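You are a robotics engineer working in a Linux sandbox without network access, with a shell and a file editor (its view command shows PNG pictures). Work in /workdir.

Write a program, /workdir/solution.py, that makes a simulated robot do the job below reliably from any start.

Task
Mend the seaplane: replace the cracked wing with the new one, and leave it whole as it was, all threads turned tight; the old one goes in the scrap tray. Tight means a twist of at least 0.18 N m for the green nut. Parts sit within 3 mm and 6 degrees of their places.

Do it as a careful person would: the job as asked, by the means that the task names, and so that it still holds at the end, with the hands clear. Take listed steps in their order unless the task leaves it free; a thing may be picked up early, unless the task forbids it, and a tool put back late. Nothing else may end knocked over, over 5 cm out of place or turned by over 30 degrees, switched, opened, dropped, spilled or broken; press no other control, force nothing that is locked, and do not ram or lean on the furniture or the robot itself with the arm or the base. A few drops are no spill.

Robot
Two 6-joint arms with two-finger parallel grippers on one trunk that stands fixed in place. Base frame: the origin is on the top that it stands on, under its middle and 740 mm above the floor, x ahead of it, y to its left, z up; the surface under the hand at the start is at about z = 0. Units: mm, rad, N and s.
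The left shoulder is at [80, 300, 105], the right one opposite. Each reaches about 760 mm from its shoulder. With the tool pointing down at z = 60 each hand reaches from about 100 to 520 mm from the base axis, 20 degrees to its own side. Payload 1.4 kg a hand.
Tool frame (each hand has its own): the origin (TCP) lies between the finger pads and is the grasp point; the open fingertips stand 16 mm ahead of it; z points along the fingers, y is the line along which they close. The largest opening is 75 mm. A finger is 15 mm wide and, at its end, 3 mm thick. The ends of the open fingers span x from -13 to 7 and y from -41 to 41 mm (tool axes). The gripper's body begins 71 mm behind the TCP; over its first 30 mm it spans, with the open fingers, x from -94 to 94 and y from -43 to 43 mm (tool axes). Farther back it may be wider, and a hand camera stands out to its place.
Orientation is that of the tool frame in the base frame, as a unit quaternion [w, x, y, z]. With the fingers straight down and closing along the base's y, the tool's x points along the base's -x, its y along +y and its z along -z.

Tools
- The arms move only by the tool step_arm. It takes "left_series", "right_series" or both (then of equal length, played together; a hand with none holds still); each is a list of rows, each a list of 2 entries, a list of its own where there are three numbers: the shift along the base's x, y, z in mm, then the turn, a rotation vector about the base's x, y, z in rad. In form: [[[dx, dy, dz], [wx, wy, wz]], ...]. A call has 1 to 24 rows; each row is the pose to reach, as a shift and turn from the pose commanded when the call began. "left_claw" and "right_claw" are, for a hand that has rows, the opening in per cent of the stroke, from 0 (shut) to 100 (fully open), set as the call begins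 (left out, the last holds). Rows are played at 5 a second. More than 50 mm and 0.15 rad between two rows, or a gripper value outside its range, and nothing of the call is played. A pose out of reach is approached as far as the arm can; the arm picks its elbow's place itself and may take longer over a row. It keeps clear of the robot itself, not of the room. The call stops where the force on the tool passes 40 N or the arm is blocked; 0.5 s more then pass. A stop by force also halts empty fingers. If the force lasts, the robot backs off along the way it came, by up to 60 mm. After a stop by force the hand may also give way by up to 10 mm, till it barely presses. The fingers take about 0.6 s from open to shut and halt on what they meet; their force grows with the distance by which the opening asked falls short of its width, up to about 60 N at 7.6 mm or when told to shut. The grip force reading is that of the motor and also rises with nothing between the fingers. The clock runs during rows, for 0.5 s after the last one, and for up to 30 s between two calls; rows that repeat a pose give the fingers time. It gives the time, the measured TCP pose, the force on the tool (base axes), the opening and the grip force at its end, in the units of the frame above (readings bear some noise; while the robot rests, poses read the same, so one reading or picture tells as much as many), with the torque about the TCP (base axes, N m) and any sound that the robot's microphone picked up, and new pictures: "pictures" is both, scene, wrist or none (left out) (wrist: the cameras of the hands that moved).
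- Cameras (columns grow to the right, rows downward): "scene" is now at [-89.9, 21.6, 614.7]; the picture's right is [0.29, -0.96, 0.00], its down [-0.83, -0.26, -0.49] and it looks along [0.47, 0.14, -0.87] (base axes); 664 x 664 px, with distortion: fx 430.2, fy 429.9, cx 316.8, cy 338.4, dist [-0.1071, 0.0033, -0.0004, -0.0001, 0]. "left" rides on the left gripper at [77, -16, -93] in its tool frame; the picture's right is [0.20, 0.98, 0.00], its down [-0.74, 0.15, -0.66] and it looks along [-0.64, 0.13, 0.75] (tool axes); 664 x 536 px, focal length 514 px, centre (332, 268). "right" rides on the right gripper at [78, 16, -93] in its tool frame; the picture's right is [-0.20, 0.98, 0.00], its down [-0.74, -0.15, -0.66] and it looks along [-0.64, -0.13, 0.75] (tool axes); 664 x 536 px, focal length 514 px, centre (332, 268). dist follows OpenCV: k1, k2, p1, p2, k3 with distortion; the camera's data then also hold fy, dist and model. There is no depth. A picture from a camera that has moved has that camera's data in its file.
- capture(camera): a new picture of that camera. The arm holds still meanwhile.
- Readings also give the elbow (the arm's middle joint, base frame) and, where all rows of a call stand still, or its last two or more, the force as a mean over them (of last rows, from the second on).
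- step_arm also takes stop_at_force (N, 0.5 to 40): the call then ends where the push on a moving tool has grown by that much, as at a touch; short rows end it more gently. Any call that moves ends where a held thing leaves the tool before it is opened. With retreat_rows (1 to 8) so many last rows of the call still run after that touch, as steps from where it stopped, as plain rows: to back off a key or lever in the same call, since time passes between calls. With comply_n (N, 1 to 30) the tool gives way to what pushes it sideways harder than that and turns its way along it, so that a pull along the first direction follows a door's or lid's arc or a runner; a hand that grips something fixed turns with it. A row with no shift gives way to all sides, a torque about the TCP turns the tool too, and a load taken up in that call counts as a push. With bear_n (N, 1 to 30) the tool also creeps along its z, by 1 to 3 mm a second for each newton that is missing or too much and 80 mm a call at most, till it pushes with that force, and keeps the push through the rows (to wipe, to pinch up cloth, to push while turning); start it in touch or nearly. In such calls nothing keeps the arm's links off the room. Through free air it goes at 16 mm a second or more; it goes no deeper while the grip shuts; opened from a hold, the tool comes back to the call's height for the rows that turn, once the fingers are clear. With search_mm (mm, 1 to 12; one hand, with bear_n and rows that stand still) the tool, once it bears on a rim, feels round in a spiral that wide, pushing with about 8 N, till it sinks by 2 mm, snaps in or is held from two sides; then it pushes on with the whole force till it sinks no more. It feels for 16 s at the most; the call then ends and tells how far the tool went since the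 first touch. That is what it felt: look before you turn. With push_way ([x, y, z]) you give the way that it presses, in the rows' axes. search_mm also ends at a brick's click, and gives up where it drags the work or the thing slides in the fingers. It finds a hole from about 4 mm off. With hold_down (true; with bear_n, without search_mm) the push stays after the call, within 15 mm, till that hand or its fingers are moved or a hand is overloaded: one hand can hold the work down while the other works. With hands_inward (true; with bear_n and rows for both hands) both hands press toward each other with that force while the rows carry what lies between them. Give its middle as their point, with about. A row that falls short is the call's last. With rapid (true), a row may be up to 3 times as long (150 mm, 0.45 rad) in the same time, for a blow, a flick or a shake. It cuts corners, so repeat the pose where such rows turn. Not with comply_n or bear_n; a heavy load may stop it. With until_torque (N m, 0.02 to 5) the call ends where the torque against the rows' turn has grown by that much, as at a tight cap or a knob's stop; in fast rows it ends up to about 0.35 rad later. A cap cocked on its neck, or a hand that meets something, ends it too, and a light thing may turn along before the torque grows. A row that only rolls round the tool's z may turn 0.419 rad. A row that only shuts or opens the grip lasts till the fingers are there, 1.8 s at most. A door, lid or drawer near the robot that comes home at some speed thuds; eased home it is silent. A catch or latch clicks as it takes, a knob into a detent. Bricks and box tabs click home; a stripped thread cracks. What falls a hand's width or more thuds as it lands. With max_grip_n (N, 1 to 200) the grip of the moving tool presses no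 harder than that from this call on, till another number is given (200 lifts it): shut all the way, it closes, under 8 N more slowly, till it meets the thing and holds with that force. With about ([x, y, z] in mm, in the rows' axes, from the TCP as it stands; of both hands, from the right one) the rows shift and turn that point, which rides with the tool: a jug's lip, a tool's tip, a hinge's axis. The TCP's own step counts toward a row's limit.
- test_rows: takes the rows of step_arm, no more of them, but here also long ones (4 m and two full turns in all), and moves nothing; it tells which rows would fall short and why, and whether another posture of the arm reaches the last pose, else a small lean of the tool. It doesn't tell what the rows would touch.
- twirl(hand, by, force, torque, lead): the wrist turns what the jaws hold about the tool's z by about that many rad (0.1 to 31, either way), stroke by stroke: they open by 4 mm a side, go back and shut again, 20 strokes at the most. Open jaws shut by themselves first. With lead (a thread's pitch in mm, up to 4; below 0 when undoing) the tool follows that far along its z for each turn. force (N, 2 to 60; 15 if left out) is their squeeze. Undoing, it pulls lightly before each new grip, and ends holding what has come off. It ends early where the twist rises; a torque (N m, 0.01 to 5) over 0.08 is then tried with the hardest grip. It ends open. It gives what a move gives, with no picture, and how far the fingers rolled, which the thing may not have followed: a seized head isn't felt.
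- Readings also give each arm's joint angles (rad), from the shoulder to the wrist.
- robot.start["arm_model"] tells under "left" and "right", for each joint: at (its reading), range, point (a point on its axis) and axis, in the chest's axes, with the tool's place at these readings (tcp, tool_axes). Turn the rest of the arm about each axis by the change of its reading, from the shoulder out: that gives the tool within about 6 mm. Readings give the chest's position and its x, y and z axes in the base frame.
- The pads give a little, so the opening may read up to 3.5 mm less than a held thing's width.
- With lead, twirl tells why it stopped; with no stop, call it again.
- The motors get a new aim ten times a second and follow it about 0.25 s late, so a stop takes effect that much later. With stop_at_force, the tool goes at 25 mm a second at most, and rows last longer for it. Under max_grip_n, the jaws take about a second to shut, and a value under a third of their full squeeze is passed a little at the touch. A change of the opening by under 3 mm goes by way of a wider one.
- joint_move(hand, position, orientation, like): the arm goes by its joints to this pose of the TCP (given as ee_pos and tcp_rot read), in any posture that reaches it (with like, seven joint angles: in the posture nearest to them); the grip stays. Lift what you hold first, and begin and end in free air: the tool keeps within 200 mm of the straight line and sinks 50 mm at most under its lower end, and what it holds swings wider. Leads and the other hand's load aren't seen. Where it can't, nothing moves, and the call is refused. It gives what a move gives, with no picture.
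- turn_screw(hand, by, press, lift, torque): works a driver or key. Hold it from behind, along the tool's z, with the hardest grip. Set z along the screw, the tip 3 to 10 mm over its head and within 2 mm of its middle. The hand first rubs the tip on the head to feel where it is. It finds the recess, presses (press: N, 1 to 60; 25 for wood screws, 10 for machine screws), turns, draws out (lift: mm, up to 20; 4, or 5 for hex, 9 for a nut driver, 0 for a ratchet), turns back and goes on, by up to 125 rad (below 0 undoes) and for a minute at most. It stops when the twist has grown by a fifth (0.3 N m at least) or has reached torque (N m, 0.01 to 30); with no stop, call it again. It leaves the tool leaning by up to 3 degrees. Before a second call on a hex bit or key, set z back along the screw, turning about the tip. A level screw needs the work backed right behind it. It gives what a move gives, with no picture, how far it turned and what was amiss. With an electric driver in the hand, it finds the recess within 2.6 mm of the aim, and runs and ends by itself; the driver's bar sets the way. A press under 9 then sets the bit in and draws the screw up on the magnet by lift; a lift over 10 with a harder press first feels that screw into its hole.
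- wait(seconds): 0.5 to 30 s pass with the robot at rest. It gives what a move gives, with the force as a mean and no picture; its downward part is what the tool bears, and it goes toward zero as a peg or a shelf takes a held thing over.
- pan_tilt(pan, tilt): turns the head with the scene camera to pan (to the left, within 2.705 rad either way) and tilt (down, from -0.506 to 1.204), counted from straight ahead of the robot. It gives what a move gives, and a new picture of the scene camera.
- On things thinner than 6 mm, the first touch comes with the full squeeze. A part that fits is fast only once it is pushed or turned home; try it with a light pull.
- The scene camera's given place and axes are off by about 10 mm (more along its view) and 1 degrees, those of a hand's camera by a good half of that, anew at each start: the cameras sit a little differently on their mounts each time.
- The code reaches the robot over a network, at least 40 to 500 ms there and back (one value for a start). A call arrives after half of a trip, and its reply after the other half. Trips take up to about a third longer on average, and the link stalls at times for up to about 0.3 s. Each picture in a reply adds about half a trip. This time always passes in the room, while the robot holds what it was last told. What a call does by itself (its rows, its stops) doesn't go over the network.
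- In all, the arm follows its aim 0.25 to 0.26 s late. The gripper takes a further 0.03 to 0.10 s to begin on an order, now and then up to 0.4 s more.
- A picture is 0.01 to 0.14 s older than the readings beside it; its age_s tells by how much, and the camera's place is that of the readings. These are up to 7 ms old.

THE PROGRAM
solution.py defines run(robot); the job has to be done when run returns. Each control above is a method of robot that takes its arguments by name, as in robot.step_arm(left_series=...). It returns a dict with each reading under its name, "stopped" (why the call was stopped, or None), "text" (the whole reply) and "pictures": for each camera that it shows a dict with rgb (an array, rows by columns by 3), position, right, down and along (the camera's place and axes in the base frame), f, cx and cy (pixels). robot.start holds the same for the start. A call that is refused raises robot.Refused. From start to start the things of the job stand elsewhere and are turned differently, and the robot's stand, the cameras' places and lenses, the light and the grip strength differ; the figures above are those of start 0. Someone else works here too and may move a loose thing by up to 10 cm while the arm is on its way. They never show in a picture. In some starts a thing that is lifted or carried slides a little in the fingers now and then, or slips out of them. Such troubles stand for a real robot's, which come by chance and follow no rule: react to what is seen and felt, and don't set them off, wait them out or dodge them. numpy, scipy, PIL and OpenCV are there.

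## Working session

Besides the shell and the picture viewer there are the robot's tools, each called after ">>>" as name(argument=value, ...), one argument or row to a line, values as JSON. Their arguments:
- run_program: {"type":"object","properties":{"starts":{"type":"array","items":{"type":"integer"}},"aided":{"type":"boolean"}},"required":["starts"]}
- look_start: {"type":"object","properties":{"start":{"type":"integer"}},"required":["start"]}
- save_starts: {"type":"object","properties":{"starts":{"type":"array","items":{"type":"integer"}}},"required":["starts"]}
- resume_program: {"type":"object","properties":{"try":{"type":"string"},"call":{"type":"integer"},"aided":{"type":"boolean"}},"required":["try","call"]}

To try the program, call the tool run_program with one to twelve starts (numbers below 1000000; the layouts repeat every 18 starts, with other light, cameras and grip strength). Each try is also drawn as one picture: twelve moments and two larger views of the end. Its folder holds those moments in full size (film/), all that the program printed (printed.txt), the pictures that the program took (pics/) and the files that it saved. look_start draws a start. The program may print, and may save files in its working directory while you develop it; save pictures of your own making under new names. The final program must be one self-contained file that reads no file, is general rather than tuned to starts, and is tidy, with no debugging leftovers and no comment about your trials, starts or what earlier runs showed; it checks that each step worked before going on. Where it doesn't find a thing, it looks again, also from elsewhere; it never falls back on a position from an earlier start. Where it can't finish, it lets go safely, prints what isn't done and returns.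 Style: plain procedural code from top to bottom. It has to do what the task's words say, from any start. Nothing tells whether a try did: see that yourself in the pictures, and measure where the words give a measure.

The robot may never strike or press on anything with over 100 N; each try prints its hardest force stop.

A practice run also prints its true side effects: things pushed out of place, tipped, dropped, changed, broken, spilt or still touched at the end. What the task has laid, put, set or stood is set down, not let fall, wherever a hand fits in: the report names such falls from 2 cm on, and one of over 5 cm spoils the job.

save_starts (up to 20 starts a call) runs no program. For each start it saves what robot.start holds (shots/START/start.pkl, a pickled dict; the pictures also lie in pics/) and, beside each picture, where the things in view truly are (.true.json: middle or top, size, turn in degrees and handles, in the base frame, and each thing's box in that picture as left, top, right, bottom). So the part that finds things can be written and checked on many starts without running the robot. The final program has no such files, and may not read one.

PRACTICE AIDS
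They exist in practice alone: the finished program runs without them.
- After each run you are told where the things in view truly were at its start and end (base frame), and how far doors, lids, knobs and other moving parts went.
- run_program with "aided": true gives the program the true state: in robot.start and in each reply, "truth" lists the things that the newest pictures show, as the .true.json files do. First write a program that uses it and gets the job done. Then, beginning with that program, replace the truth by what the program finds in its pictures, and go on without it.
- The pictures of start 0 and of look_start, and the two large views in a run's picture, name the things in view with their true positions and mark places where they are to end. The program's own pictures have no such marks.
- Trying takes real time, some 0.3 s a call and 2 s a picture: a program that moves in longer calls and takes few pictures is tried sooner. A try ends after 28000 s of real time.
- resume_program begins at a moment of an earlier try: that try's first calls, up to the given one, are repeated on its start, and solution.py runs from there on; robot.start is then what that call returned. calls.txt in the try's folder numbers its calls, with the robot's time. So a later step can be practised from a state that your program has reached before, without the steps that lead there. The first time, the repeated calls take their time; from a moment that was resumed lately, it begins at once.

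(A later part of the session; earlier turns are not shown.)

```bash
cd /workdir && cat src/10_head.py && cat src/2*.py
```

```text
"""Mend the seaplane: take it apart, swap the cracked wing for the new one, build it up again.

The things are found by fitting models of them to the edges in the pictures. A few looks at the plane
first show where the hands and their cameras truly are. Every grip, lift and placing is checked by
the jaws' opening, by how far the arm got, or by a new picture; a lost part is searched for.

All lengths are in mm. A pose is a 4 x 4 matrix. The plane's frame lies on the table under the
middle of the wings: x along the wings, y toward the tail, z up.
"""
from collections import deque
from contextlib import suppress
from itertools import product
from types import SimpleNamespace

import cv2
import numpy as np
from numpy.linalg import inv
from scipy.optimize import least_squares
from scipy.spatial import ConvexHull
from scipy.spatial.transform import Rotation

HANDS = ('left', 'right')
SIDE = {'left': 1.0, 'right': -1.0}
DEG = np.pi / 180

job = SimpleNamespace()


class Stuck(Exception):
    """A step that could not be done."""


class Lost(Exception):
    """A part is not where it was thought to be."""

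    def __str__(self):
        return f'the {self.args[0]} was lost'


# ---------------------------------------------------------------- poses

def rx(a):
    return np.array([[1, 0, 0], [0, np.cos(a), -np.sin(a)], [0, np.sin(a), np.cos(a)]])


def ry(a):
    return np.array([[np.cos(a), 0, np.sin(a)], [0, 1, 0], [-np.sin(a), 0, np.cos(a)]])


def rz(a):
    return np.array([[np.cos(a), -np.sin(a), 0], [np.sin(a), np.cos(a), 0], [0, 0, 1]])


def frame(R=np.eye(3), p=(0, 0, 0)):
    T = np.eye(4)
    T[:3, :3], T[:3, 3] = R, p
    return T


def at(x=0.0, y=0.0, z=0.0, yaw=0.0):
    return frame(rz(yaw), (x, y, z))


def up(T, height):
    return at(z=height) @ T


def apply(T, points):
    return np.asarray(points, float) @ T[:3, :3].T + T[:3, 3]


def turn(vector):
    return cv2.Rodrigues(np.array(vector, float))[0]


def turn_of(R):
    return Rotation.from_matrix(R).as_rotvec()


def twist(v):
    return frame(turn(v[3:]), v[:3])


def untwist(T):
    return np.r_[T[:3, 3], turn_of(T[:3, :3])]


def blend(A, B, t):
    """The pose at the fraction t of the straight way from A to B."""
    R = turn(t * turn_of(B[:3, :3] @ A[:3, :3].T)) @ A[:3, :3]
    return frame(R, A[:3, 3] + t * (B[:3, 3] - A[:3, 3]))


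def gap(A, B):
    """Distance and angle between two poses."""
    v = untwist(inv(A) @ B)
    return np.linalg.norm(v[:3]), np.linalg.norm(v[3:])


def yaw_of(T):
    return np.arctan2(T[1, 0], T[0, 0])


def tilt_of(T):
    return np.arccos(min(1.0, abs(T[2, 2])))


def level(T, z):
    return at(T[0, 3], T[1, 3], z, yaw_of(T))


def wrap(angle, period=2 * np.pi):
    return (angle + period / 2) % period - period / 2


def unit(v):
    return v / np.maximum(np.linalg.norm(v, axis=-1, keepdims=True), 1e-9)


def ramp(x, zero, one):
    return np.clip((x - zero) / (one - zero), 0, 1)


# ---------------------------------------------------------------- shapes of the things

RED, YELLOW, GREEN, BLUE, WOOD, WHITE, DARK, GREY, FACE, OTHER = range(10)
STUD_X, STUD_TOP = 33.0, 140.0
SEATED, FREE = 136.0, 148.0  # heights of a nut's middle, turned home and at the top of its stud


def ring(radius, corners, x=0.0, y=0.0, start=0.0):
    a = start + np.arange(corners) * 2 * np.pi / corners
    return np.c_[x + radius * np.cos(a), y + radius * np.sin(a)]


def rounded(length, width, radius, y=0.0):
    return np.array([[sx * (length / 2 - radius) + radius * np.cos(a),
                      y + sy * (width / 2 - radius) + radius * np.sin(a)]
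                     for k, (sx, sy) in enumerate([(1, 1), (-1, 1), (-1, -1), (1, -1)])
                     for a in (k + np.linspace(0, 1, 5)) * np.pi / 2])


def rectangle(x0, x1, y0, y1):
    return np.array([[x0, y0], [x1, y0], [x1, y1], [x0, y1]], float)


def prism(outline, z0, z1):
    return [[x, y, z] for z in (z0, z1) for x, y in outline]


def slab(profile, x0, x1):
    return [[x, y, z] for x in (x0, x1) for y, z in profile]


def edge_rows(a, b, step, first, second, outward):
    count = max(1, round(np.linalg.norm(b - a) / step))
    return [np.r_[a + (b - a) * (k + 0.5) / count, unit(b - a), first, second, outward] for k in range(count)]


def solid(corners, paint, bevel=0.0, step=4.0):
    """A convex piece, grown by its bevel, with points along its edges."""
    corners = np.array(corners, float)
    hull = ConvexHull(corners)
    normals, rows = hull.equations[:, :3], []
    for a, (triangle, neighbours) in enumerate(zip(hull.simplices, hull.neighbors)):
        for k, b in enumerate(neighbours):
            if b > a and normals[a] @ normals[b] < 0.9999:
                rows += edge_rows(*corners[np.delete(triangle, k)], step,
                                  normals[a], normals[b], normals[a] + normals[b])
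    rows = np.array(rows)
    if bevel > 1:
        normals = np.vstack([normals, unit(rows[:, 12:15])])
    normals = np.unique(normals.round(4), axis=0)
    planes = np.c_[normals, -(corners @ normals.T).max(0) - bevel]
    return dict(rows=rows, planes=planes, paint=paint, bevel=bevel)


def mark(points, paint, normal, outward=None):
    """A line on a face where its paint ends; without `outward`, a closed loop round a spot."""
    points, normal, rows = np.array(points, float), np.array(normal, float), []
    for k in range(len(points) if outward is None else len(points) - 1):
        a, b = points[k], points[(k + 1) % len(points)]
        rows += edge_rows(a, b, 4.0, normal, -normal,
                          unit(points.mean(0) - (a + b) / 2) if outward is None else outward)
    return dict(rows=np.array(rows), planes=None, paint=paint, bevel=0.0)


def model(pieces, tops=(), boxes=()):
    """Pieces serve the edge fit, tops (paint, height, outline) the search, boxes the planning."""
    r = np.vstack([np.c_[p['rows'], np.tile([p['paint'], p['bevel'], p['planes'] is None], (len(p['rows']), 1))]
                   for p in pieces])
    return dict(solids=[p for p in pieces if p['planes'] is not None], tops=tops, boxes=np.array(boxes, float),
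                points=r[:, 0:3], tangent=r[:, 3:6], first=r[:, 6:9], second=r[:, 9:12], outward=r[:, 12:15],
                paint=r[:, 15].astype(int), bevel=r[:, 16], flat=r[:, 17] > 0)


def hole_marks(z):
    return [mark(prism(ring(5.2, 12, x), z, z)[:12], FACE, (0, 0, 1)) for x in (-STUD_X, STUD_X)]


def wing_model(length, paint):
    pieces = [solid(prism(rounded(length - 1.4, 46.45, 19.2), -4.3, 4.3), paint, 0.7)] + hole_marks(5)
    for side in (-1, 1):
        for x, way in ((length / 2 - 40.5, 1), (length / 2 - 31.4, -1)):
            pieces.append(mark([[side * x, -22, 5], [side * x, 22, 5]], paint, (0, 0, 1), (side * way, 0, 0)))
    return model(pieces, [(paint, 4, rounded(length, 48, 20))], [(-length / 2, length / 2, -24, 24, -5, 5)])


def cabin_model():
    pieces = [solid(prism(rectangle(-45.1, 45.1, -18.85, 18.85), -15.85, 15.85), BLUE, 2.15, 3.0)] + hole_marks(18)
    pieces += [mark([[x, 21.25 * side, z] for x, z in ring(8.5, 12, middle)], BLUE, (0, side, 0))
               for middle in (-26, 0, 26) for side in (-1, 1)]
    return model(pieces, [(BLUE, 10, rectangle(-47, 47, -21, 21))], [(-47, 47, -21, 21, -18, 18)])


def nut_model():
    pieces = [solid(prism(ring(14.85, 6, start=30 * DEG), -7.45, 7.45), GREEN, 0.4, 2.5)]
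    return model(pieces, [(GREEN, 3, ring(15, 12))], [(-14, 14, -14, 14, -8, 8)])


def body_model():
    pieces = [solid(prism(rounded(102, 30.3, 8.3, 134), 73.3, 77.3), RED, 0.7),
              solid(slab([[-61.6, 37], [-61.6, 69], [145, 69], [145, 58.5], [39.5, 37]], -16.65, 16.65), WOOD, 3.2, 6),
              solid(slab([[117.2, 79], [134.2, 114], [145, 115.6], [150.4, 111.3], [149, 79]], -1.9, 1.9), YELLOW, 1.0),
              solid([[x, y, z] for y in (-72, -65) for x, z in ring(14.8, 12, 0, 53.2)], RED, 1.0),
              solid(prism(rectangle(-48, 48, -22, 22), 64, 72), WOOD)]
    tops = [(RED, 77, rounded(104, 32, 9, 134)), (WOOD, 70, rectangle(-20, 20, -65, 118))]
    for side in (-1, 1):
        pieces.append(solid(slab([[-67.85, 16.9], [94.25, 16.9], [73.9, 1.9], [-49.8, 1.9], [-67.85, 16.2]],
                                 side * 45.15, side * 67.05), BLUE, 1.9, 5.0))
        pieces.append(solid(prism(ring(3.6, 12, side * STUD_X), 70, STUD_TOP - 1.6), WHITE, 1.5, 3.0))
        tops.append((BLUE, 17, rectangle(side * 43, side * 69, -70, 96)))
    boxes = [(-69, 69, -70, 96, 0, 19), (-50, 50, -34, 70, 0, 50), (-20, 20, -65, 150, 30, 72),
             (-50, 50, -24, 24, 60, 72), (-52, 52, 118, 150, 70, 78), (-3, 3, 116, 152, 78, 118),
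             (-40, 40, -86, -65, 30, 76), (-37, -29, -4, 4, 72, STUD_TOP), (29, 37, -4, 4, 72, STUD_TOP)]
    return model(pieces, tops, boxes)


def finger_model(side):
    """One finger in the tool frame, its pad at y = 0."""
    cuts = [[[5.9, 0, 16], [5.89, 2.76, 16], [-4.76, 0, 15.9], [-3.76, 1.5, 15.9]],
            [[5.9, 0, -11], [5.89, 7.57, -11], [-14.9, 0, 5.54], [-13.9, 1.5, 5.54]],
            [[5.9, 2.35, -50], [5.89, 23.85, -50], [-65.5, 3.27, -50], [-64.5, 4.77, -50]]]
    cuts = np.array(cuts) * [1, side, 1]
    finger = model([solid(np.vstack(cuts[k:k + 2]), DARK, step=2.0) for k in (0, 1)])
    finger['first'][finger['points'][:, 2] < -44] = 0
    return finger


BODY, CABIN, NUT = body_model(), cabin_model(), nut_model()
RED_WING, YELLOW_WING = wing_model(270, RED), wing_model(240, YELLOW)
FINGERS = {side: finger_model(side) for side in (-1, 1)}
TRAY = dict(tops=[(GREY, 19, rounded(320, 110, 10))],
            boxes=np.array([(-165, 165, -60, -52, 0, 28), (-165, 165, 52, 60, 0, 28), (-160, 160, -55, 55, 0, 4),
                            (-165, -157, -60, 60, 0, 28), (157, 165, -60, 60, 0, 28)], float))
LEAFLET = dict(tops=[(OTHER, 0, rectangle(0, 30, -210, 210))],
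               boxes=np.array([(0.25 * z, 200, -210, 210, z, z + 30) for z in range(0, 265, 30)], float))
REST = dict(boxes=np.array([(-91, -79, -32, 32, 0, 14), (79, 91, -32, 32, 0, 14), (-79, 79, -6, 6, 0, 4)], float))
POLE = dict(boxes=np.array([(-55, 55, -55, 55, 0, 40), (-35, 35, -35, 35, 0, 700),
                            (20, 100, 200, 400, 0, 10), (20, 100, -400, -200, 0, 10),
                            (15, 110, 250, 350, 0, 150), (15, 110, -350, -250, 0, 150)], float))
FOLDED_ARM = dict(boxes=np.array([(-60, 55, -55, 55, 150, 420)], float))
SHAPES = {'body': BODY, 'cracked wing': RED_WING, 'new wing': RED_WING, 'cabin': CABIN, 'yellow wing': YELLOW_WING,
          'first nut': NUT, 'second nut': NUT, 'tray': TRAY, 'leaflet': LEAFLET, 'rest': REST, 'robot': POLE,
          'left arm': FOLDED_ARM, 'right arm': FOLDED_ARM}

NUTS = ('first nut', 'second nut')
THICKNESS = {'cracked wing': 48, 'new wing': 48, 'yellow wing': 48, 'cabin': 42, 'first nut': 27, 'second nut': 27}

# Each part's place in the plane's frame.
PLACES = {'body': at(), 'cracked wing': at(z=77), 'new wing': at(z=77), 'cabin': at(z=100), 'yellow wing': at(z=123),
          'first nut': at(-STUD_X, 0, 136), 'second nut': at(STUD_X, 0, 136)}
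```

```bash
cd /workdir && cat src/30_vision.py
```

```text
# ---------------------------------------------------------------- pictures

def make_view(picture):
    """A picture with its lens and, for each paint, how much each pixel looks like it."""
    rgb = np.asarray(picture['rgb'], np.float32) / 255
    hue, sat, val = cv2.split(cv2.cvtColor(cv2.GaussianBlur(rgb, (0, 0), 0.6), cv2.COLOR_RGB2HSV))
    hue = (hue + 60) % 360 - 60
    lit = ramp(val, 0.07, 0.14)
    greenish = ramp(hue - 11 * ramp(val, 0.4, 0.75), 51, 56)
    paint = {RED: ramp(hue, -25, -14) * ramp(hue, 22, 17) * ramp(sat + 0.12 * ramp(hue, 10, 4), 0.45, 0.58) * lit,
             YELLOW: ramp(hue + 8 * ramp(sat, 0.6, 0.72), 36, 41) * (1 - greenish) * ramp(sat, 0.38, 0.48)
             * ramp(val, 0.2, 0.3),
             GREEN: greenish * ramp(hue, 160, 140)
             * ramp(val + 0.09 * ramp(sat, 0.4, 0.55) * ramp(hue, 70, 85), 0.07, 0.14)
             * ramp(sat + 0.19 * ramp(hue, 80, 100) * ramp(val, 0.6, 0.45), 0.28, 0.36),
             BLUE: ramp(hue, 208, 215) * ramp(hue, 262, 245) * ramp(sat, 0.29, 0.38) * lit,
             WOOD: ramp(hue, 16, 21) * ramp(hue, 44, 40) * ramp(sat, 0.28, 0.35) * ramp(sat, 0.8, 0.7)
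             * ramp(val, 0.18, 0.26),
             WHITE: ramp(sat, 0.45, 0.3) * ramp(val, 0.2, 0.35),
             DARK: ramp(val, 0.42, 0.30) * ramp(sat * val, 0.16, 0.10)}
    glaring = ramp(hue, 74, 84) * ramp(hue, 140, 125) * ramp(sat, 0.13, 0.19) * ramp(val, 0.45, 0.6)
    if (glaring > paint[GREEN] + 0.3).mean() < 0.03:  # more of it is the green table, not a nut's top
        paint[GREEN] = np.maximum(paint[GREEN], glaring)
    u, _, vt = np.linalg.svd(np.array([picture['right'], picture['down'], picture['along']], float).T)
    return dict(rgb=rgb, paint=paint, pose=frame(u @ vt, picture['position']), fingers=[],
                focal=np.array([picture['f'], picture.get('fy', picture['f'])]),
                centre=np.array([picture['cx'], picture['cy']]) - 0.5,
                lens=np.array(picture.get('dist', np.zeros(5)), float))


def project(view, points):
    """Pixels of points that are given in the camera's frame."""
    xy = points[..., :2] / np.maximum(points[..., 2:], 5)
    k1, k2, p1, p2, k3 = view['lens']
    if k1:
        x, y = xy[..., 0], xy[..., 1]
        r = np.minimum(x * x + y * y, 2.5)
        g = 1 + r * (k1 + r * (k2 + r * k3))
        xy = np.stack([x * g + 2 * p1 * x * y + p2 * (r + 2 * x * x),
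                       y * g + p1 * (r + 2 * y * y) + 2 * p2 * x * y], -1)
    return xy * view['focal'] + view['centre']


def paint_table(view):
    """Add to a picture of the whole table the paints OTHER (all but bare table) and GREY (the tray's)."""
    rgb = cv2.GaussianBlur(view['rgb'], (0, 0), 1.2)
    total = rgb.sum(2) + 0.05
    tint = np.dstack([(rgb[..., 2] - rgb[..., 0]) / total, (3 * rgb[..., 1] - rgb.sum(2)) / total, total])
    x, y = np.meshgrid(np.arange(120, 460, 10), np.arange(-400, 400, 10))
    pixels = project(view, apply(inv(view['pose']), np.c_[x.ravel(), y.ravel(), 0 * x.ravel()])).astype(int)
    pixels = pixels[((pixels >= 0) & (pixels < rgb.shape[1::-1])).all(1)]
    samples = tint[pixels[:, 1], pixels[:, 0]]
    blue, green, light = np.median(samples[samples[:, 0] > np.percentile(samples[:, 0], 30)], axis=0)
    view['paint'][OTHER] = 1 - (ramp(tint[..., 0] - blue, -0.055, -0.04) * ramp(tint[..., 0] - blue, 0.10, 0.07)
                                * ramp(np.abs(tint[..., 1] - green), 0.06, 0.04) * ramp(total / light, 0.35, 0.5))
    view['paint'][GREY] = (np.maximum(view['paint'][OTHER], ramp(total / light, 0.7, 0.6))
                           * ramp(total / light, 0.9, 0.7) * ramp(np.ptp(rgb, axis=2), 0.16, 0.10))


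def cast(things, rays):
    """Depth and paint of the first solid on each ray; things are (model, pose in the camera's frame)."""
    depth, paint = np.full(len(rays), np.inf), np.full(len(rays), -1)
    for shape, T in things:
        ways, eye = rays @ T[:3, :3], inv(T)[:3, 3]
        for piece in shape['solids']:
            slope = ways @ piece['planes'][:, :3].T
            slope[np.abs(slope) < 1e-9] = 1e-9
            t = -(piece['planes'][:, :3] @ eye + piece['planes'][:, 3]) / slope
            enter, leave = np.where(slope < 0, t, 0).max(1), np.where(slope > 0, t, np.inf).min(1)
            hit = (enter < leave) & (enter < depth)
            depth[hit], paint[hit] = enter[hit], piece['paint']
    return depth, paint


def outline(view, shape, T, things):
    """The edge points of a shape at T that should show: in its frame, as pixels, their normals, paints."""
    sight = unit(shape['points'] - inv(T)[:3, 3])
    a, b = (shape['first'] * sight).sum(1), (shape['second'] * sight).sum(1)
    k = np.nonzero(np.where(shape['flat'], a < -0.2, a * b < 0))[0]
    out = unit(np.cross(sight[k], shape['tangent'][k]))
    out *= np.sign((out * shape['outward'][k]).sum(1))[:, None]
    points = shape['points'][k] + out * shape['bevel'][k, None]
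    seen, out = apply(T, points), out @ T[:3, :3].T
    pixels = project(view, seen)
    ok = ((seen[:, 2] > 20) & (pixels > 4).all(1) & (pixels < np.array(view['rgb'].shape[1::-1]) - 5).all(1)
          & (np.abs(seen[:, :2]).max(1) < 1.1 * seen[:, 2]))
    k, points, seen, out, pixels = k[ok], points[ok], seen[ok], out[ok], pixels[ok]
    run = unit(project(view, seen + 0.5 * shape['tangent'][k] @ T[:3, :3].T) - pixels)
    normals = np.c_[run[:, 1], -run[:, 0]]
    normals *= np.sign((normals * (project(view, seen + 0.5 * out) - pixels)).sum(1))[:, None]
    aside = out * (2.2 * seen[:, 2:] / view['focal'][0])
    depth, paint = cast(things, unit(np.vstack([seen - aside, seen + aside])))
    depth, paint = depth.reshape(2, -1) - np.linalg.norm(seen, axis=1), paint.reshape(2, -1)
    own, slack = shape['paint'][k], 3 + 4 * np.linalg.norm(aside, axis=1)
    ok = np.where(shape['flat'][k], (np.abs(depth) < slack).all(0),
                  (paint[0] == own) & (paint[1] != own) & (depth[0] > -12 - slack) & (depth[1] > -slack))
    ok &= (own != WHITE) | np.isin(paint[1], (RED, YELLOW, BLUE))
    return points[ok], pixels[ok], normals[ok], own[ok]


def profiles(image, pixels, normals, steps):
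    q = (pixels[:, None] + normals[:, None] * steps[..., None]).astype(np.float32)
    return cv2.remap(image, q[..., 0], q[..., 1], cv2.INTER_LINEAR, borderMode=cv2.BORDER_REPLICATE)


def find_edges(view, pixels, normals, paints, reach):
    """Where along each normal the paint ends, to a fraction of a pixel, and whether it clearly does."""
    steps = np.arange(-reach - 3.0, reach + 4)[None]
    inside = np.zeros((len(pixels), steps.size))
    for paint in np.unique(paints):
        k = paints == paint
        if paint in view['paint']:
            inside[k] = profiles(view['paint'][paint], pixels[k], normals[k], steps)
        else:
            bright = profiles(view['rgb'], pixels[k], normals[k], steps).max(2)
            bright = ramp(bright / np.maximum(np.percentile(bright, 80, axis=1)[:, None], 0.05), 0.6, 0.9)
            inside[k] = bright if paint == FACE else 1 - bright
    n = 2 * reach + 1
    score = sum(inside[:, i:n + i] - inside[:, i + 4:n + i + 4] for i in range(3)) / 3
    best = (score - 0.25 * np.abs(steps[:, 3:-3]) / reach).argmax(1)
    offset = best - float(reach)
    for _ in range(2):
        colour = profiles(view['rgb'], pixels, normals, offset[:, None] + np.arange(-3, 3.1, 0.5))
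        beyond = colour[:, -3:].mean(1)
        step = colour[:, :3].mean(1) - beyond
        share = ((colour[:, 2:-2] - beyond[:, None]) * step[:, None]).sum(2)
        offset += 0.5 * np.clip(share / np.maximum((step * step).sum(1), 1e-4)[:, None], 0, 1).sum(1) - 2.25
    ok = ((score[np.arange(len(best)), best] > 0.5) & (np.abs(offset - best + reach) < 2.2)
          & (np.linalg.norm(step, axis=1) > np.clip(0.18 * np.linalg.norm(beyond, axis=1), 0.04, 0.08)))
    return pixels + normals * offset[:, None], ok


def fit(view, group, guess, spread, others=(), reach=12, play=None):
    """Fit a group of (model, place in the group) to the picture's edges.

    `spread` is how far (mm and rad, in the group's axes) it may lie from the guess, `play` the same
    for each member about its place. `others` are (model, pose) that may hide it. Gives the pose, the
    members' places, the number of edge points that agree, and their share of those that should show.
    """
    camera = inv(view['pose'])
    poses = priors = np.array([camera @ guess] + [X for _, X in group])
    fixed = [(shape, camera @ X) for shape, X in others] + view['fingers']
    stiff = np.diag(np.maximum(np.vstack([spread, play or np.zeros((len(group), 6))]).ravel(), 1e-5) ** -2)
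    reaches = [int(reach)]
    while reaches[-1] > 3:
        reaches.append(max(3, int(reaches[-1] * 0.65)))
    for width in [reaches[0]] + reaches + [3]:
        members = [(shape, poses[0] @ X) for (shape, _), X in zip(group, poses[1:])]
        found = [outline(view, shape, T, members + fixed) for shape, T in members]
        own, pixels, normals, paints = (np.concatenate(column) for column in zip(*found))
        member, expected = np.repeat(np.arange(1, len(poses)), [len(f[0]) for f in found]), len(own)
        if expected < 8:
            return SimpleNamespace(pose=guess, places=priors[1:], count=0, share=0.0, hidden=True)
        pixels, ok = find_edges(view, pixels, normals, paints, width)
        own, member, pixels, normals = own[ok], member[ok], pixels[ok], normals[ok]
        scale = max(0.7, width / 4)
        for _ in range(4):
            points = np.einsum('nij,nj->ni', poses[member, :3, :3], own) + poses[member, :3, 3]
            seen = apply(poses[0], points)
            here = project(view, seen)
            miss = ((here - pixels) * normals).sum(1)
            slope = np.stack([((project(view, seen + 0.01 * axis) - here) * normals).sum(1) * 100
                              for axis in poses[0, :3, :3].T], 1)
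            own_slope = np.einsum('nij,ni->nj', poses[member, :3, :3], slope)
            J = np.zeros((len(own), len(poses), 6))
            J[:, 0] = np.c_[slope, np.cross(points, slope)]
            J[np.arange(len(own)), member] = np.c_[own_slope, np.cross(own, own_slope)]
            J = J.reshape(len(own), len(stiff))
            weight = 1 / (1 + (miss / scale) ** 2) / (2.2 * scale) ** 2
            strayed = np.ravel([untwist(X) for X in inv(priors) @ poses])
            steps = -np.linalg.solve(J.T @ (J * weight[:, None]) + stiff, J.T @ (weight * miss) + stiff @ strayed)
            poses = poses @ np.array([twist(step) for step in steps.reshape(-1, 6)])
    count = int((np.abs(miss) < 1.3).sum())
    return SimpleNamespace(pose=view['pose'] @ poses[0], places=poses[1:], count=count, share=count / expected,
                           hidden=False)


CELL = 2.5
AREA = (-20.0, 760.0, -620.0, 620.0)


def from_above(view, image, z, outside=0.0):
    """An image laid onto the level z, in cells of the table's area (rows along y, columns along x)."""
    x, y = np.meshgrid(np.arange(AREA[0], AREA[1], CELL), np.arange(AREA[2], AREA[3], CELL))
    seen = apply(inv(view['pose']), np.stack([x, y, np.full(x.shape, z)], -1))
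    pixels = project(view, seen).astype(np.float32)
    pixels[(seen[..., 2] < 20) | (np.abs(seen[..., :2]).max(-1) > 1.2 * seen[..., 2])] = -10
    return cv2.remap(image.astype(np.float32), pixels[..., 0], pixels[..., 1], cv2.INTER_LINEAR,
                     borderValue=outside)


def stencil(outline, yaw, eye):
    """An outline as a filter: +1 in all on its inside, less on a band round it.

    Points that have a height are first cast onto the level from the eye.
    """
    polygon = outline[:, :2] @ rz(yaw)[:2, :2].T
    if outline.shape[1] == 3:
        polygon = eye[:2] + (polygon - eye[:2]) * np.clip(eye[2] / np.maximum(eye[2] - outline[:, 2:], 1), 0.5, 2)
        polygon = polygon[ConvexHull(polygon).vertices]
    size = int(np.abs(polygon).max() / CELL) + 6
    inside = np.zeros((2 * size + 1, 2 * size + 1), np.uint8)
    cv2.fillPoly(inside, [np.round((polygon / CELL + size) * 16).astype(np.int32)], 1, shift=4)
    band = cv2.dilate(inside, np.ones((9, 9), np.uint8)) - cv2.dilate(inside, np.ones((5, 5), np.uint8))
    return (inside / inside.sum() - 0.7 * band / band.sum()).astype(np.float32)


def search(view, tops, z, yaws, near=None, within=150.0, count=4):
    """The level poses at the height z where the painted tops show best, as (score, pose)."""
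    layers = [from_above(view, view['paint'][paint], z + height) for paint, height, _ in tops]
    eye = None if near is None else view['pose'][:3, 3] - [near[0], near[1], z]
    scores = np.array([sum(cv2.filter2D(layer, -1, stencil(top[2], yaw, eye), borderType=cv2.BORDER_CONSTANT)
                           for layer, top in zip(layers, tops)) for yaw in yaws]) / len(tops)
    best, which = scores.max(0), scores.argmax(0)
    x, y = np.meshgrid(np.arange(AREA[0], AREA[1], CELL), np.arange(AREA[2], AREA[3], CELL))
    if near is not None:
        best[np.hypot(x - near[0], y - near[1]) > within] = -1
    found = []
    for _ in range(count):
        k = np.unravel_index(best.argmax(), best.shape)
        if best[k] > 0.2:
            found.append((float(best[k]), at(x[k], y[k], z, yaws[which[k]])))
        best[np.hypot(x - x[k], y - y[k]) < 25] = -1
    return found
```

```bash
cd /workdir && cat src/50_see.py
```

```text
# ---------------------------------------------------------------- looking

HEAD_POSES = [(0.0, 1.05), (0.6, 1.05), (-0.6, 1.05), (0.0, 1.2)]
# Looks at the plane that show an arm's errors: distance, roll, sway to the side, lean (mm and degrees).
LOOKS = [(130, 0, 0, 20), (110, -50, 12, 16), (100, -100, 0, 8), (80, -20, -15, 8),
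         (130, 45, 15, 32), (90, 100, 0, 8), (110, 70, -15, 16)]


def usual_mount(hand):
    s = SIDE[hand]
    u, _, vt = np.linalg.svd(np.array([[0.2027 * s, 0.9792, 0], [-0.7388, 0.1527 * s, -0.6565],
                                       [-0.6428, 0.1332 * s, 0.7544]]).T)
    return frame(u @ vt, (77.6, -16 * s, -93.7))


def jaws(hand):
    return [(FINGERS[side], at(y=side * job.arm[hand].width / 2)) for side in (-1, 1)]


def mounted(hand, view):
    """A hand's picture, placed where its camera truly is."""
    mount = job.arm[hand].mount
    return dict(view, pose=where(hand) @ mount, fingers=[(shape, inv(mount) @ X) for shape, X in jaws(hand)])


def hand_view(hand):
    """The hand camera's picture of the last call, or else a new one."""
    if hand not in (job.now.get('pictures') or {}):
        play_rows(hand, [job.arm[hand].aim], look=True)
    return mounted(hand, make_view(job.now['pictures'].pop(hand)))


def scene_view(pan=HEAD_POSES[0][0], tilt=HEAD_POSES[0][1]):
    view = make_view(order('pan_tilt', pan=pan, tilt=tilt)['pictures']['scene'])
    view['pose'] = view['pose'] @ job.scene_mount
    paint_table(view)
    return view


def seat(name):
    """A part's proper place in the plane's frame, turned as it is noted; a nut also at its noted height."""
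    noted = inv(job.pose['body']) @ job.pose[name]
    if name in NUTS:
        return at(*PLACES[name][:2, 3], noted[2, 3], yaw_of(noted))
    return nearest_turn(name, PLACES[name], noted)


def play_of(name):
    """How far a part may be off its seat (mm and rad)."""
    return [0] * 6 if name == 'body' else [0, 0, 0.3, 0, 0, 0.05] if name in NUTS else [0.7, 0.6, 0, 0, 0, 0.018]


def put_plane(pose):
    shift = level(pose, 0) @ inv(job.pose['body'])
    for name in job.on_plane:
        job.pose[name] = shift @ job.pose[name]


def others(but):
    """The known parts that may hide others, with their poses."""
    for hand, arm in job.arm.items():
        if arm.load:
            job.pose[arm.load] = where(hand) @ arm.grip
    return [(SHAPES[name], pose) for name, pose in job.pose.items() if name in PLACES and name not in but]


def reach_for(view, point, doubt):
    """How many pixels an edge near a point may be off if the point is `doubt` mm off."""
    return min(90, 4 + 2 * doubt * view['focal'][0] / np.linalg.norm(view['pose'][:3, 3] - point))


def group_tops(group):
    return [(paint, X[2, 3] + z, apply(X, np.c_[polygon, np.zeros(len(polygon))])[:, :2])
            for shape, X in group for paint, z, polygon in shape['tops']]


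def sight_plane(view, doubt, tilt=0.003, but=(), rigid=False):
    """Fit the plane, known to about `doubt` mm, in a picture; None if it doesn't show well."""
    names, guess = [name for name in job.on_plane if name not in but], job.pose['body']
    group = [(SHAPES[name], seat(name)) for name in names]
    play = None if rigid else [play_of(name) for name in names]
    spread, hiding = [doubt, doubt, 200 * tilt, tilt, tilt, doubt / 80], others(names)
    best = fit(view, group, guess, spread, hiding, reach_for(view, up(guess, 100)[:3, 3], doubt), play)
    agrees = best.share > 0.7 and best.count > 15
    if best.share < 0.6:
        for _, pose in search(view, group_tops(group), 0, yaw_of(guess) + np.arange(-88, 89, 4) * DEG,
                              guess[:2, 3], count=3):
            found = fit(view, group, pose, np.maximum(spread, [10, 10, 0, 0, 0, 0.1]), hiding, 15 + 300 * tilt, play)
            best = max(best, found, key=lambda f: f.count * f.share * (1.3 - 0.1 * gap(f.pose, guess)[1]))
    best.places = dict(zip(names, best.places))
    return best if agrees or (best.share > 0.45 and best.count > 30) else None


def follow_plane(view, doubt=4, tilt=0.003, but=()):
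    """Note where the plane is now; gives its fit, or None. If someone has moved it, its home goes along."""
    found = sight_plane(view, doubt, tilt, but)
    if found:
        before = job.pose['body']
        put_plane(found.pose)
        if min(gap(job.pose['body'] @ PLACES[nut], before @ PLACES[nut])[0] for nut in NUTS) > 20:
            job.home = job.pose['body'] @ inv(before) @ job.home
        job.pose.update({name: job.pose['body'] @ X for name, X in found.places.items() if name not in NUTS})
    return found


def view_pose(hand, point, far, roll, sway=0.0, least_lean=12, room=25):
    """A pose from which the hand's camera sees a point, with this much room from the things on the table, or None."""
    swing = np.arctan2(*(point - foot(hand))[1::-1])
    points, need = hand_points(OPEN)
    for lean in [*range(least_lean, 50, 4), *range(least_lean - 4, -21, -4)]:
        R = rz(swing) @ ry(-lean * DEG) @ rx(sway * DEG) @ rz(roll * DEG) @ DOWN
        T = frame(R, point - R @ [-15, 0, far])
        while clearance(hand, T, points, need, ['robot']) < room and T[2, 3] < 400:
            T = T @ at(z=-5)
        if spare(hand, T) > 6 * DEG and T[2, 3] < 400 and clearance(hand, T, points, need) > 15:
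            return T
    return None


def arm_errors(hand, x):
    """From numbers of unit spread: the joints' offsets, how the arm stands, and where its camera sits."""
    stand = twist(np.r_[x[6:9] * [3, 3, 1.5], x[9] * 0.3 * DEG, (x[10] * 0.5 - 1) * DEG, 0])
    return (x[:6] * np.radians([1.5, 1.2, 1.2, 2.5, 2, 3]), frame(p=foot(hand)) @ stand @ frame(p=-foot(hand)),
            frame(turn(x[11:14] * 0.25 * DEG)) @ job.arm[hand].mount_by_fingers)


def solve_arms(sightings, x, start):
    """Find the arms' errors and the plane's place that best explain how the hands saw the plane."""
    middle = at(z=100)

    def unpack(x):
        return ({'left': arm_errors('left', x[:14]), 'right': arm_errors('right', x[14:28])},
                start @ at(30 * x[28], 30 * x[29], 0, 0.1 * x[30]))

    def misses(x):
        errors, plane = unpack(x)
        rows = []
        for hand, a, seen in sightings:
            offsets, stand, mount = errors[hand]
            camera = stand @ tool_pose(hand, a + bend(a, offsets)) @ mount
            rows.append(untwist(inv(plane @ middle) @ camera @ seen @ middle) / ([0.35] * 3 + [0.12 * DEG] * 3))
        return np.r_[np.ravel(rows), x]

    for loss in ('soft_l1', 'cauchy'):
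        x = least_squares(misses, x, loss=loss, f_scale=3.0, max_nfev=15, ftol=1e-3).x
    errors, plane = unpack(x)
    for hand, arm in job.arm.items():
        arm.offsets, arm.stand, arm.mount = errors[hand]
    put_plane(plane)
    return x


def calibration_pose(hand, far, roll, sway, lean, room):
    """The pose for one of the LOOKS; where the robot itself is in the way, with less roll or another sway."""
    point = up(job.pose['body'], 105)[:3, 3]
    poses = (view_pose(hand, point, far, share * roll * SIDE[hand], sway + more, lean, room)
             for share, more in product((1, 0.75, 0.5), (0, 14, -14)))
    return next((T for T in poses if T is not None), None)


def sight_fingers(hand, view):
    """The best fit of the open fingers in a hand's picture; its pose tells how the camera is off its usual place."""
    mount = usual_mount(hand)
    view, spread = dict(view, pose=mount, fingers=[]), [8, 8, 8, 0.004, 0.004, 0.004]
    return max((fit(view, jaws(hand), at(*farther * mount[:3, 2]), spread, reach=reach)
                for farther, reach in product((0, -16, 16), (30, 70))), key=lambda found: found.share)


def calibrate():
    """Learn where the hands and cameras truly are from many looks at the plane; tells whether they sufficed."""
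    sightings, x, start = [], np.zeros(31), job.pose['body']
    for hand in HANDS:
        arm, fingers, clearest, seen = job.arm[hand], [], 0.0, 0
        for look in LOOKS:
            doubt = 25 if seen == 0 else 10 if seen < 3 else 4
            if not get_to(hand, calibration_pose(hand, *look, 20 + doubt)):
                continue
            view = hand_view(hand)
            fingers.append(sight_fingers(hand, view))
            clearest = max(clearest, fingers[-1].share)
            if clearest > 0.5:
                off = np.median([untwist(found.pose) for found in fingers if found.share > 0.85 * clearest], axis=0)
                arm.mount = arm.mount_by_fingers = inv(twist(off)) @ usual_mount(hand)
            view = mounted(hand, view)
            found = sight_plane(view, doubt, doubt / 250, rigid=True)
            if found and seen > 1 and gap(found.pose, job.pose['body'])[0] > 25:
                seen = 0
                break
            if found:
                seen += 1
                sightings.append((hand, arm.angles, inv(view['pose']) @ found.pose))
                x = solve_arms(sightings, x, start)
        park(hand)
        if seen < 4 or clearest <= 0.5:
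            return False
    return True


def find_plane():
    """Find the whole plane with the head's camera."""
    group = [(SHAPES[name], PLACES[name]) for name in job.on_plane]
    tops = [(YELLOW, 127, rounded(240, 48, 20)), BODY['tops'][0]]
    for head in HEAD_POSES:
        view = scene_view(*head)
        for _, pose in search(view, tops, 0, np.arange(0, 360, 6) * DEG, count=2):
            found = fit(view, group, pose, [30, 30, 10, 0.015, 0.015, 0.2], reach=8)
            if found.share > 0.45:
                job.pose.update({name: level(found.pose, 0) @ PLACES[name] for name in job.on_plane})
                return view, found.pose
    raise Stuck('the seaplane was not found')


def note_bare_table(view):
    """Add to the map of bare table, and note how far each cell is from its border."""
    job.bare = job.bare | cv2.medianBlur((from_above(view, view['paint'][OTHER], 0, 1.0) < 0.6).astype(np.uint8), 5)
    job.room = cv2.distanceTransform(job.bare, cv2.DIST_L2, 3) * CELL


def find_furniture(view):
    """Note where the tray and the leaflet stand; tells whether the tray shows."""
    leaflet = search(view, LEAFLET['tops'], 0, np.arange(-15, 16, 3) * DEG, (470, 50), 200, 1)
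    if leaflet and leaflet[0][0] > 0.35:
        job.pose['leaflet'] = leaflet[0][1]
    if 'cracked wing' not in job.on_plane:
        view['paint'][GREY] = np.maximum(view['paint'][GREY], view['paint'][RED])
    tray = search(view, TRAY['tops'], 0, np.arange(-90, 90, 2) * DEG, (330, -150), 330, 1)
    if tray and tray[0][0] > 0.45:
        job.pose['tray'] = tray[0][1]
        return True
    return False


def find_tray():
    park_both()
    if not any(find_furniture(scene_view(*head)) for head in HEAD_POSES):
        raise Stuck('the scrap tray was not found')


def height_of(name):
    return SHAPES[name]['boxes'][0, 5]


def symmetry(name):
    return 60 * DEG if name in NUTS else np.pi


def nearest_turn(name, pose, like):
    """Of the poses of a part that look alike, the one turned most like `like`."""
    return min((pose @ at(yaw=yaw) for yaw in np.arange(0, 6.28, symmetry(name))), key=lambda T: gap(T, like)[1])


def resting_poses(name):
    """The ways in which a part may lie on a level, the upright one first."""
    if name in NUTS:
        return [at(z=8), frame(ry(90 * DEG), (0, 0, 13.5))]
    if name == 'cabin':
        return [at(z=18), frame(rx(90 * DEG), (0, 0, 21)), frame(ry(90 * DEG), (0, 0, 47))]
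    slopes = np.radians([0, 10, -10, 22, -22, 36, -36])
    return [frame(ry(a), (0, 0, 5 + 115 * abs(np.sin(a)))) for a in slopes] + [frame(rx(90 * DEG), (0, 0, 24))]


def unexplained(view, name):
    """A view with this part's paint alone, wiped out where other known things have it."""
    paint = SHAPES[name]['tops'][0][0]
    image = view['paint'][paint].copy()
    known = [apply(pose, piece['rows'][:, :3]) for shape, pose in others([name])
             for piece in shape['solids'] if piece['paint'] == paint]
    known += [apply(job.pose[thing], shape_points(SHAPES[thing]))
              for thing in ('leaflet', 'tray')[:1 + (name == 'new wing')] if thing in job.pose]
    for points in known:
        seen = apply(inv(view['pose']), points)
        if (seen[:, 2] > 20).sum() > 2:
            hull = cv2.convexHull(project(view, seen[seen[:, 2] > 20]).astype(np.int32))
            cv2.fillConvexPoly(image, hull, 0)
            cv2.polylines(image, [hull], True, 0, 5)
    return dict(view, paint={paint: image})


def outreach(pose):
    """How far a pose is from the foot of the nearer arm."""
    return min(np.linalg.norm(pose[:3, 3] - foot(hand)) for hand in HANDS)


def may_lie(name, pose):
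    """Whether a part at this pose is within reach, rests on something, and is not inside another thing."""
    points = apply(pose, SHAPES[name]['points'])
    return (outreach(pose) < 660 and distance(pose[None, :3, 3], [name])[0] > 1
            and -7 < points[:, 2].min() and (points[:, 2].min() < 22 or distance(points, [name]).min() < 10))


def candidates(view, name, point=None):
    """Poses where a part seems to lie, the likeliest first; round a given point also tipped ones."""
    view, shape, eye, found = unexplained(view, name), SHAPES[name], view['pose'][:3, 3], []
    stack = max([72] + [PLACES[part][2, 3] + height_of(part) for part in job.on_plane if part not in NUTS + ('body',)])
    yaws = np.arange(0, 180, 15 if name in NUTS else 6) * DEG
    for floor, lie in product(sorted({0, 14, 72, stack, STUD_TOP}), resting_poses(name)[:1 if point is None else None]):
        z, tops, near = floor + lie[2, 3], shape['tops'], None
        if point is not None:
            tops = [(tops[0][0], 0, shape['points'][::3] @ lie[:3, :3].T)]
            near = eye + (point - eye) * (z - eye[2]) / (point[2] - eye[2])
            if z > eye[2] - 60 or (floor > 14 and np.linalg.norm(near[:2] - job.pose['body'][:2, 3]) > 220):
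                continue
        found += [(score, pose @ frame(lie[:3, :3])) for score, pose in search(view, tops, z, yaws, near, 160, 3)]
    return [pose for score, pose in sorted(found, key=lambda f: -f[0]) if score > 0.3 and may_lie(name, pose)]


def fit_loose(view, name, guess, doubt, reach, firm=True):
    """Fit a part that lies about at the guess; if `firm`, its height and tilt are well known."""
    upward, (height, tilt) = np.abs(guess[2, :3]), (2.5, 0.02) if firm else (15, 0.25)
    spread = np.r_[doubt + (height - doubt) * upward, tilt + ((0.3 if name in NUTS else 0.12) - tilt) * upward]
    return fit(view, [(SHAPES[name], at())], guess, spread, others([name]), reach)


def best_around(view, name, near):
    """Of a part's fits in all ways of lying round a first one, that which also agrees best with the last pictures."""
    def worth(found, firm):
        fits = [found] + [fit_loose(earlier, name, found.pose, 3, 12) for earlier in job.glimpses if found.share > 0.4]
        return sum(f.count * f.share for f in fits) * (1 + 0.1 * firm)

    best, most = near, worth(near, True)
    guesses = [job.pose[name]] + candidates(view, name, job.pose[name][:3, 3])[:16]
    for guess, yaw, firm in product(guesses, (0, -20, 20) if name in NUTS else (0,), (True, False)):
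        found = fit_loose(view, name, guess @ at(yaw=yaw * DEG), 10, 22, firm)
        value = worth(found, firm) if may_lie(name, found.pose) else 0
        if value > most:
            best, most = found, value
    job.glimpses.append(view)
    return best


def sight_part(view, name, doubt=4):
    """Fit a loose part near its noted pose, or failing that anyhow around; note its pose if it shows well.

    A part that was seen before and is now behind other things keeps its pose.
    """
    noted, enough = job.pose[name], 8
    found = fit_loose(view, name, noted, doubt, reach_for(view, noted[:3, 3], doubt))
    if found.hidden and doubt < 20:
        return True
    if found.share < 0.65 or doubt > 20:
        found, enough = best_around(view, name, found), 20
    if found.share < 0.5 or found.count < enough:
        return False
    job.pose[name] = nearest_turn(name, found.pose, noted)
    return True


def sight_on_studs(view, name):
    """Note from a picture the plane's pose and a part's on the studs, if it shows there."""
    plane = follow_plane(view, 5, but=[name])
    if not plane:
        return False
    x, _, z = PLACES[name][:3, 3]
    noted = inv(job.pose['body']) @ job.pose[name] if name in job.on_plane else None
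    if name in NUTS:
        heights, spread = (SEATED + 1, FREE - 6, FREE - 1), [0.4, 0.4, 1.5, 0.003, 0.003, 0.3]
        guesses = [level(noted, noted[2, 3]) @ at(yaw=yaw * DEG) for yaw in (0, -20, 20) if noted is not None]
        guesses += [at(x, 0, height, yaw * DEG) for height in heights for yaw in (0, -20, 20)]
    else:
        spread = [1, 1, 1.5, 0.02, 0.02, 0.02]
        guesses = [PLACES[name] if noted is None else noted]
    best = None
    for guess in guesses:
        guess = plane.pose @ at(x, 0, guess[2, 3], yaw_of(guess))
        found = fit(view, [(SHAPES[name], at())], guess, spread, others([name]), 10)
        best = found if best is None or found.share > best.share else best
        if best.share > 0.7:
            break
    local = inv(plane.pose) @ best.pose
    if best.share < 0.5 or best.count < 15 or tilt_of(local) > 3 * DEG:
        return False
    if name not in NUTS and np.linalg.norm(local[:3, 3] - [x, 0, z]) > 2.8:
        return False
    if name in NUTS:
        z = local[2, 3]
        if noted is not None and abs(z - noted[2, 3]) < 1.0:
            z = 0.4 * z + 0.6 * noted[2, 3]
    job.pose[name] = job.pose['body'] @ (at(x, 0, z, yaw_of(local)) if name in NUTS else level(local, z))
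    if name not in job.on_plane:
        job.on_plane.append(name)
    return True


def get_to(hand, goal, width=OPEN):
    """Bring a hand to a pose and take a picture, if there is such a pose and the hand can get there."""
    try:
        if goal is not None:
            travel(hand, goal, width, look=True)
    except Stuck:
        return False
    return goal is not None


def nearer_first(point):
    return sorted(HANDS, key=lambda hand: np.linalg.norm(point - foot(hand)))


def share_in_sight(hand, T, name, pose):
    """How much of a part at a pose the known things leave in sight of a hand's camera, with the tool at T."""
    eye = (T @ job.arm[hand].mount)[:3, 3]
    rays = apply(pose, SHAPES[name]['points'][::3]) - eye
    depth, _ = cast([(shape, at(*-eye) @ X) for shape, X in others([name])], unit(rays))
    return np.mean(depth > np.linalg.norm(rays, axis=1) - 3)


def look_round(name, pose, far, sight):
    """Look with a hand's camera from a few sides where a part may be, until `sight` succeeds on a picture."""
    looks = []
    for sway, hand, roll in product((0, 25, -25), nearer_first(pose[:3, 3]), (0, 70, -70)):
        T = view_pose(hand, pose[:3, 3], far, roll, sway, room=35)
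        if T is not None:
            looks.append((max(0.2, 1 - share_in_sight(hand, T, name, pose)), hand, T))
        if sum(hidden <= 0.2 for hidden, *_ in looks) == 3:
            break
    looks.sort(key=lambda look: look[0])
    return any(get_to(hand, T) and sight(hand_view(hand)) for _, hand, T in looks[:3])


def find_on_studs(name):
    place = job.pose['body'] @ PLACES[name]
    return look_round(name, place, 175 - place[2, 3], lambda view: sight_on_studs(view, name))


def refind_plane(doubtful):
    """Find the plane again with the head's camera; the doubtful part may be on it or not."""
    park_both()
    for head in HEAD_POSES:
        view = scene_view(*head)
        if follow_plane(view, 10) or follow_plane(view, 10, but=[doubtful]):
            return find_furniture(view)
    raise Stuck('the seaplane was not found again')


def search_views():
    """Pictures to search in: from the head, then from the hands of the places that the plane and the tray hide."""
    for head in HEAD_POSES + [(1.3, 1.2), (-1.3, 1.2)]:
        park_both()
        yield scene_view(*head)
    places = apply(job.pose['body'], [(0, 190, 0), (-120, 90, 0), (120, 90, 0), (-120, -30, 0), (120, -30, 0)])
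    for roll, point in product((0, 80), [*places, job.pose['tray'][:3, 3]]):
        hand = nearer_first(point)[0]
        if get_to(hand, view_pose(hand, point, 190, roll * SIDE[hand], room=35)):
            yield hand_view(hand)


def locate(name, hints=()):
    """Search for a loose part, and take a close look at what seems to be it."""
    tried = []
    for view in search_views():
        job.glimpses.append(view)
        for pose in [hint for hint in hints if may_lie(name, hint)] + candidates(view, name)[:4]:
            if sum(gap(pose, other)[0] < 40 for other in tried) < 1 + bool(view['fingers']):
                tried.append(pose)
                job.pose[name] = pose
                far = 190 if 'wing' in name else 110
                if look_round(name, pose, max(far - pose[2, 3] / 2, 70), lambda view: sight_part(view, name, 25)):
                    return
                del job.pose[name]
    raise Stuck(f'the {name} was not found')


def survey():
    """Fold the arms away, find the things, and tune the cameras to the arms."""
    for hand in HANDS:
        glide(hand, frame(ry(-30 * DEG) @ DOWN, up(where(hand), 95)[:3, 3] - [30, 0, 0]))
        job.arm[hand].parked = False
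        park(hand)
    view, seen = find_plane()
    for _ in range(4):
        find_furniture(view)
        calibrated, before, plane = calibrate(), seen, job.pose['body']
        view, seen = find_plane()
        if calibrated and gap(before, seen)[0] < 5:
            break
    else:
        raise Stuck('the hands could not get a good look at the seaplane')
    put_plane(plane)
    job.home = job.pose['body']
    job.scene_mount = inv(view['pose']) @ job.home @ inv(seen) @ view['pose']
    find_tray()
    note_bare_table(scene_view())
    locate('new wing')
    job.pose['rest'] = level(job.pose['new wing'], 0)
```

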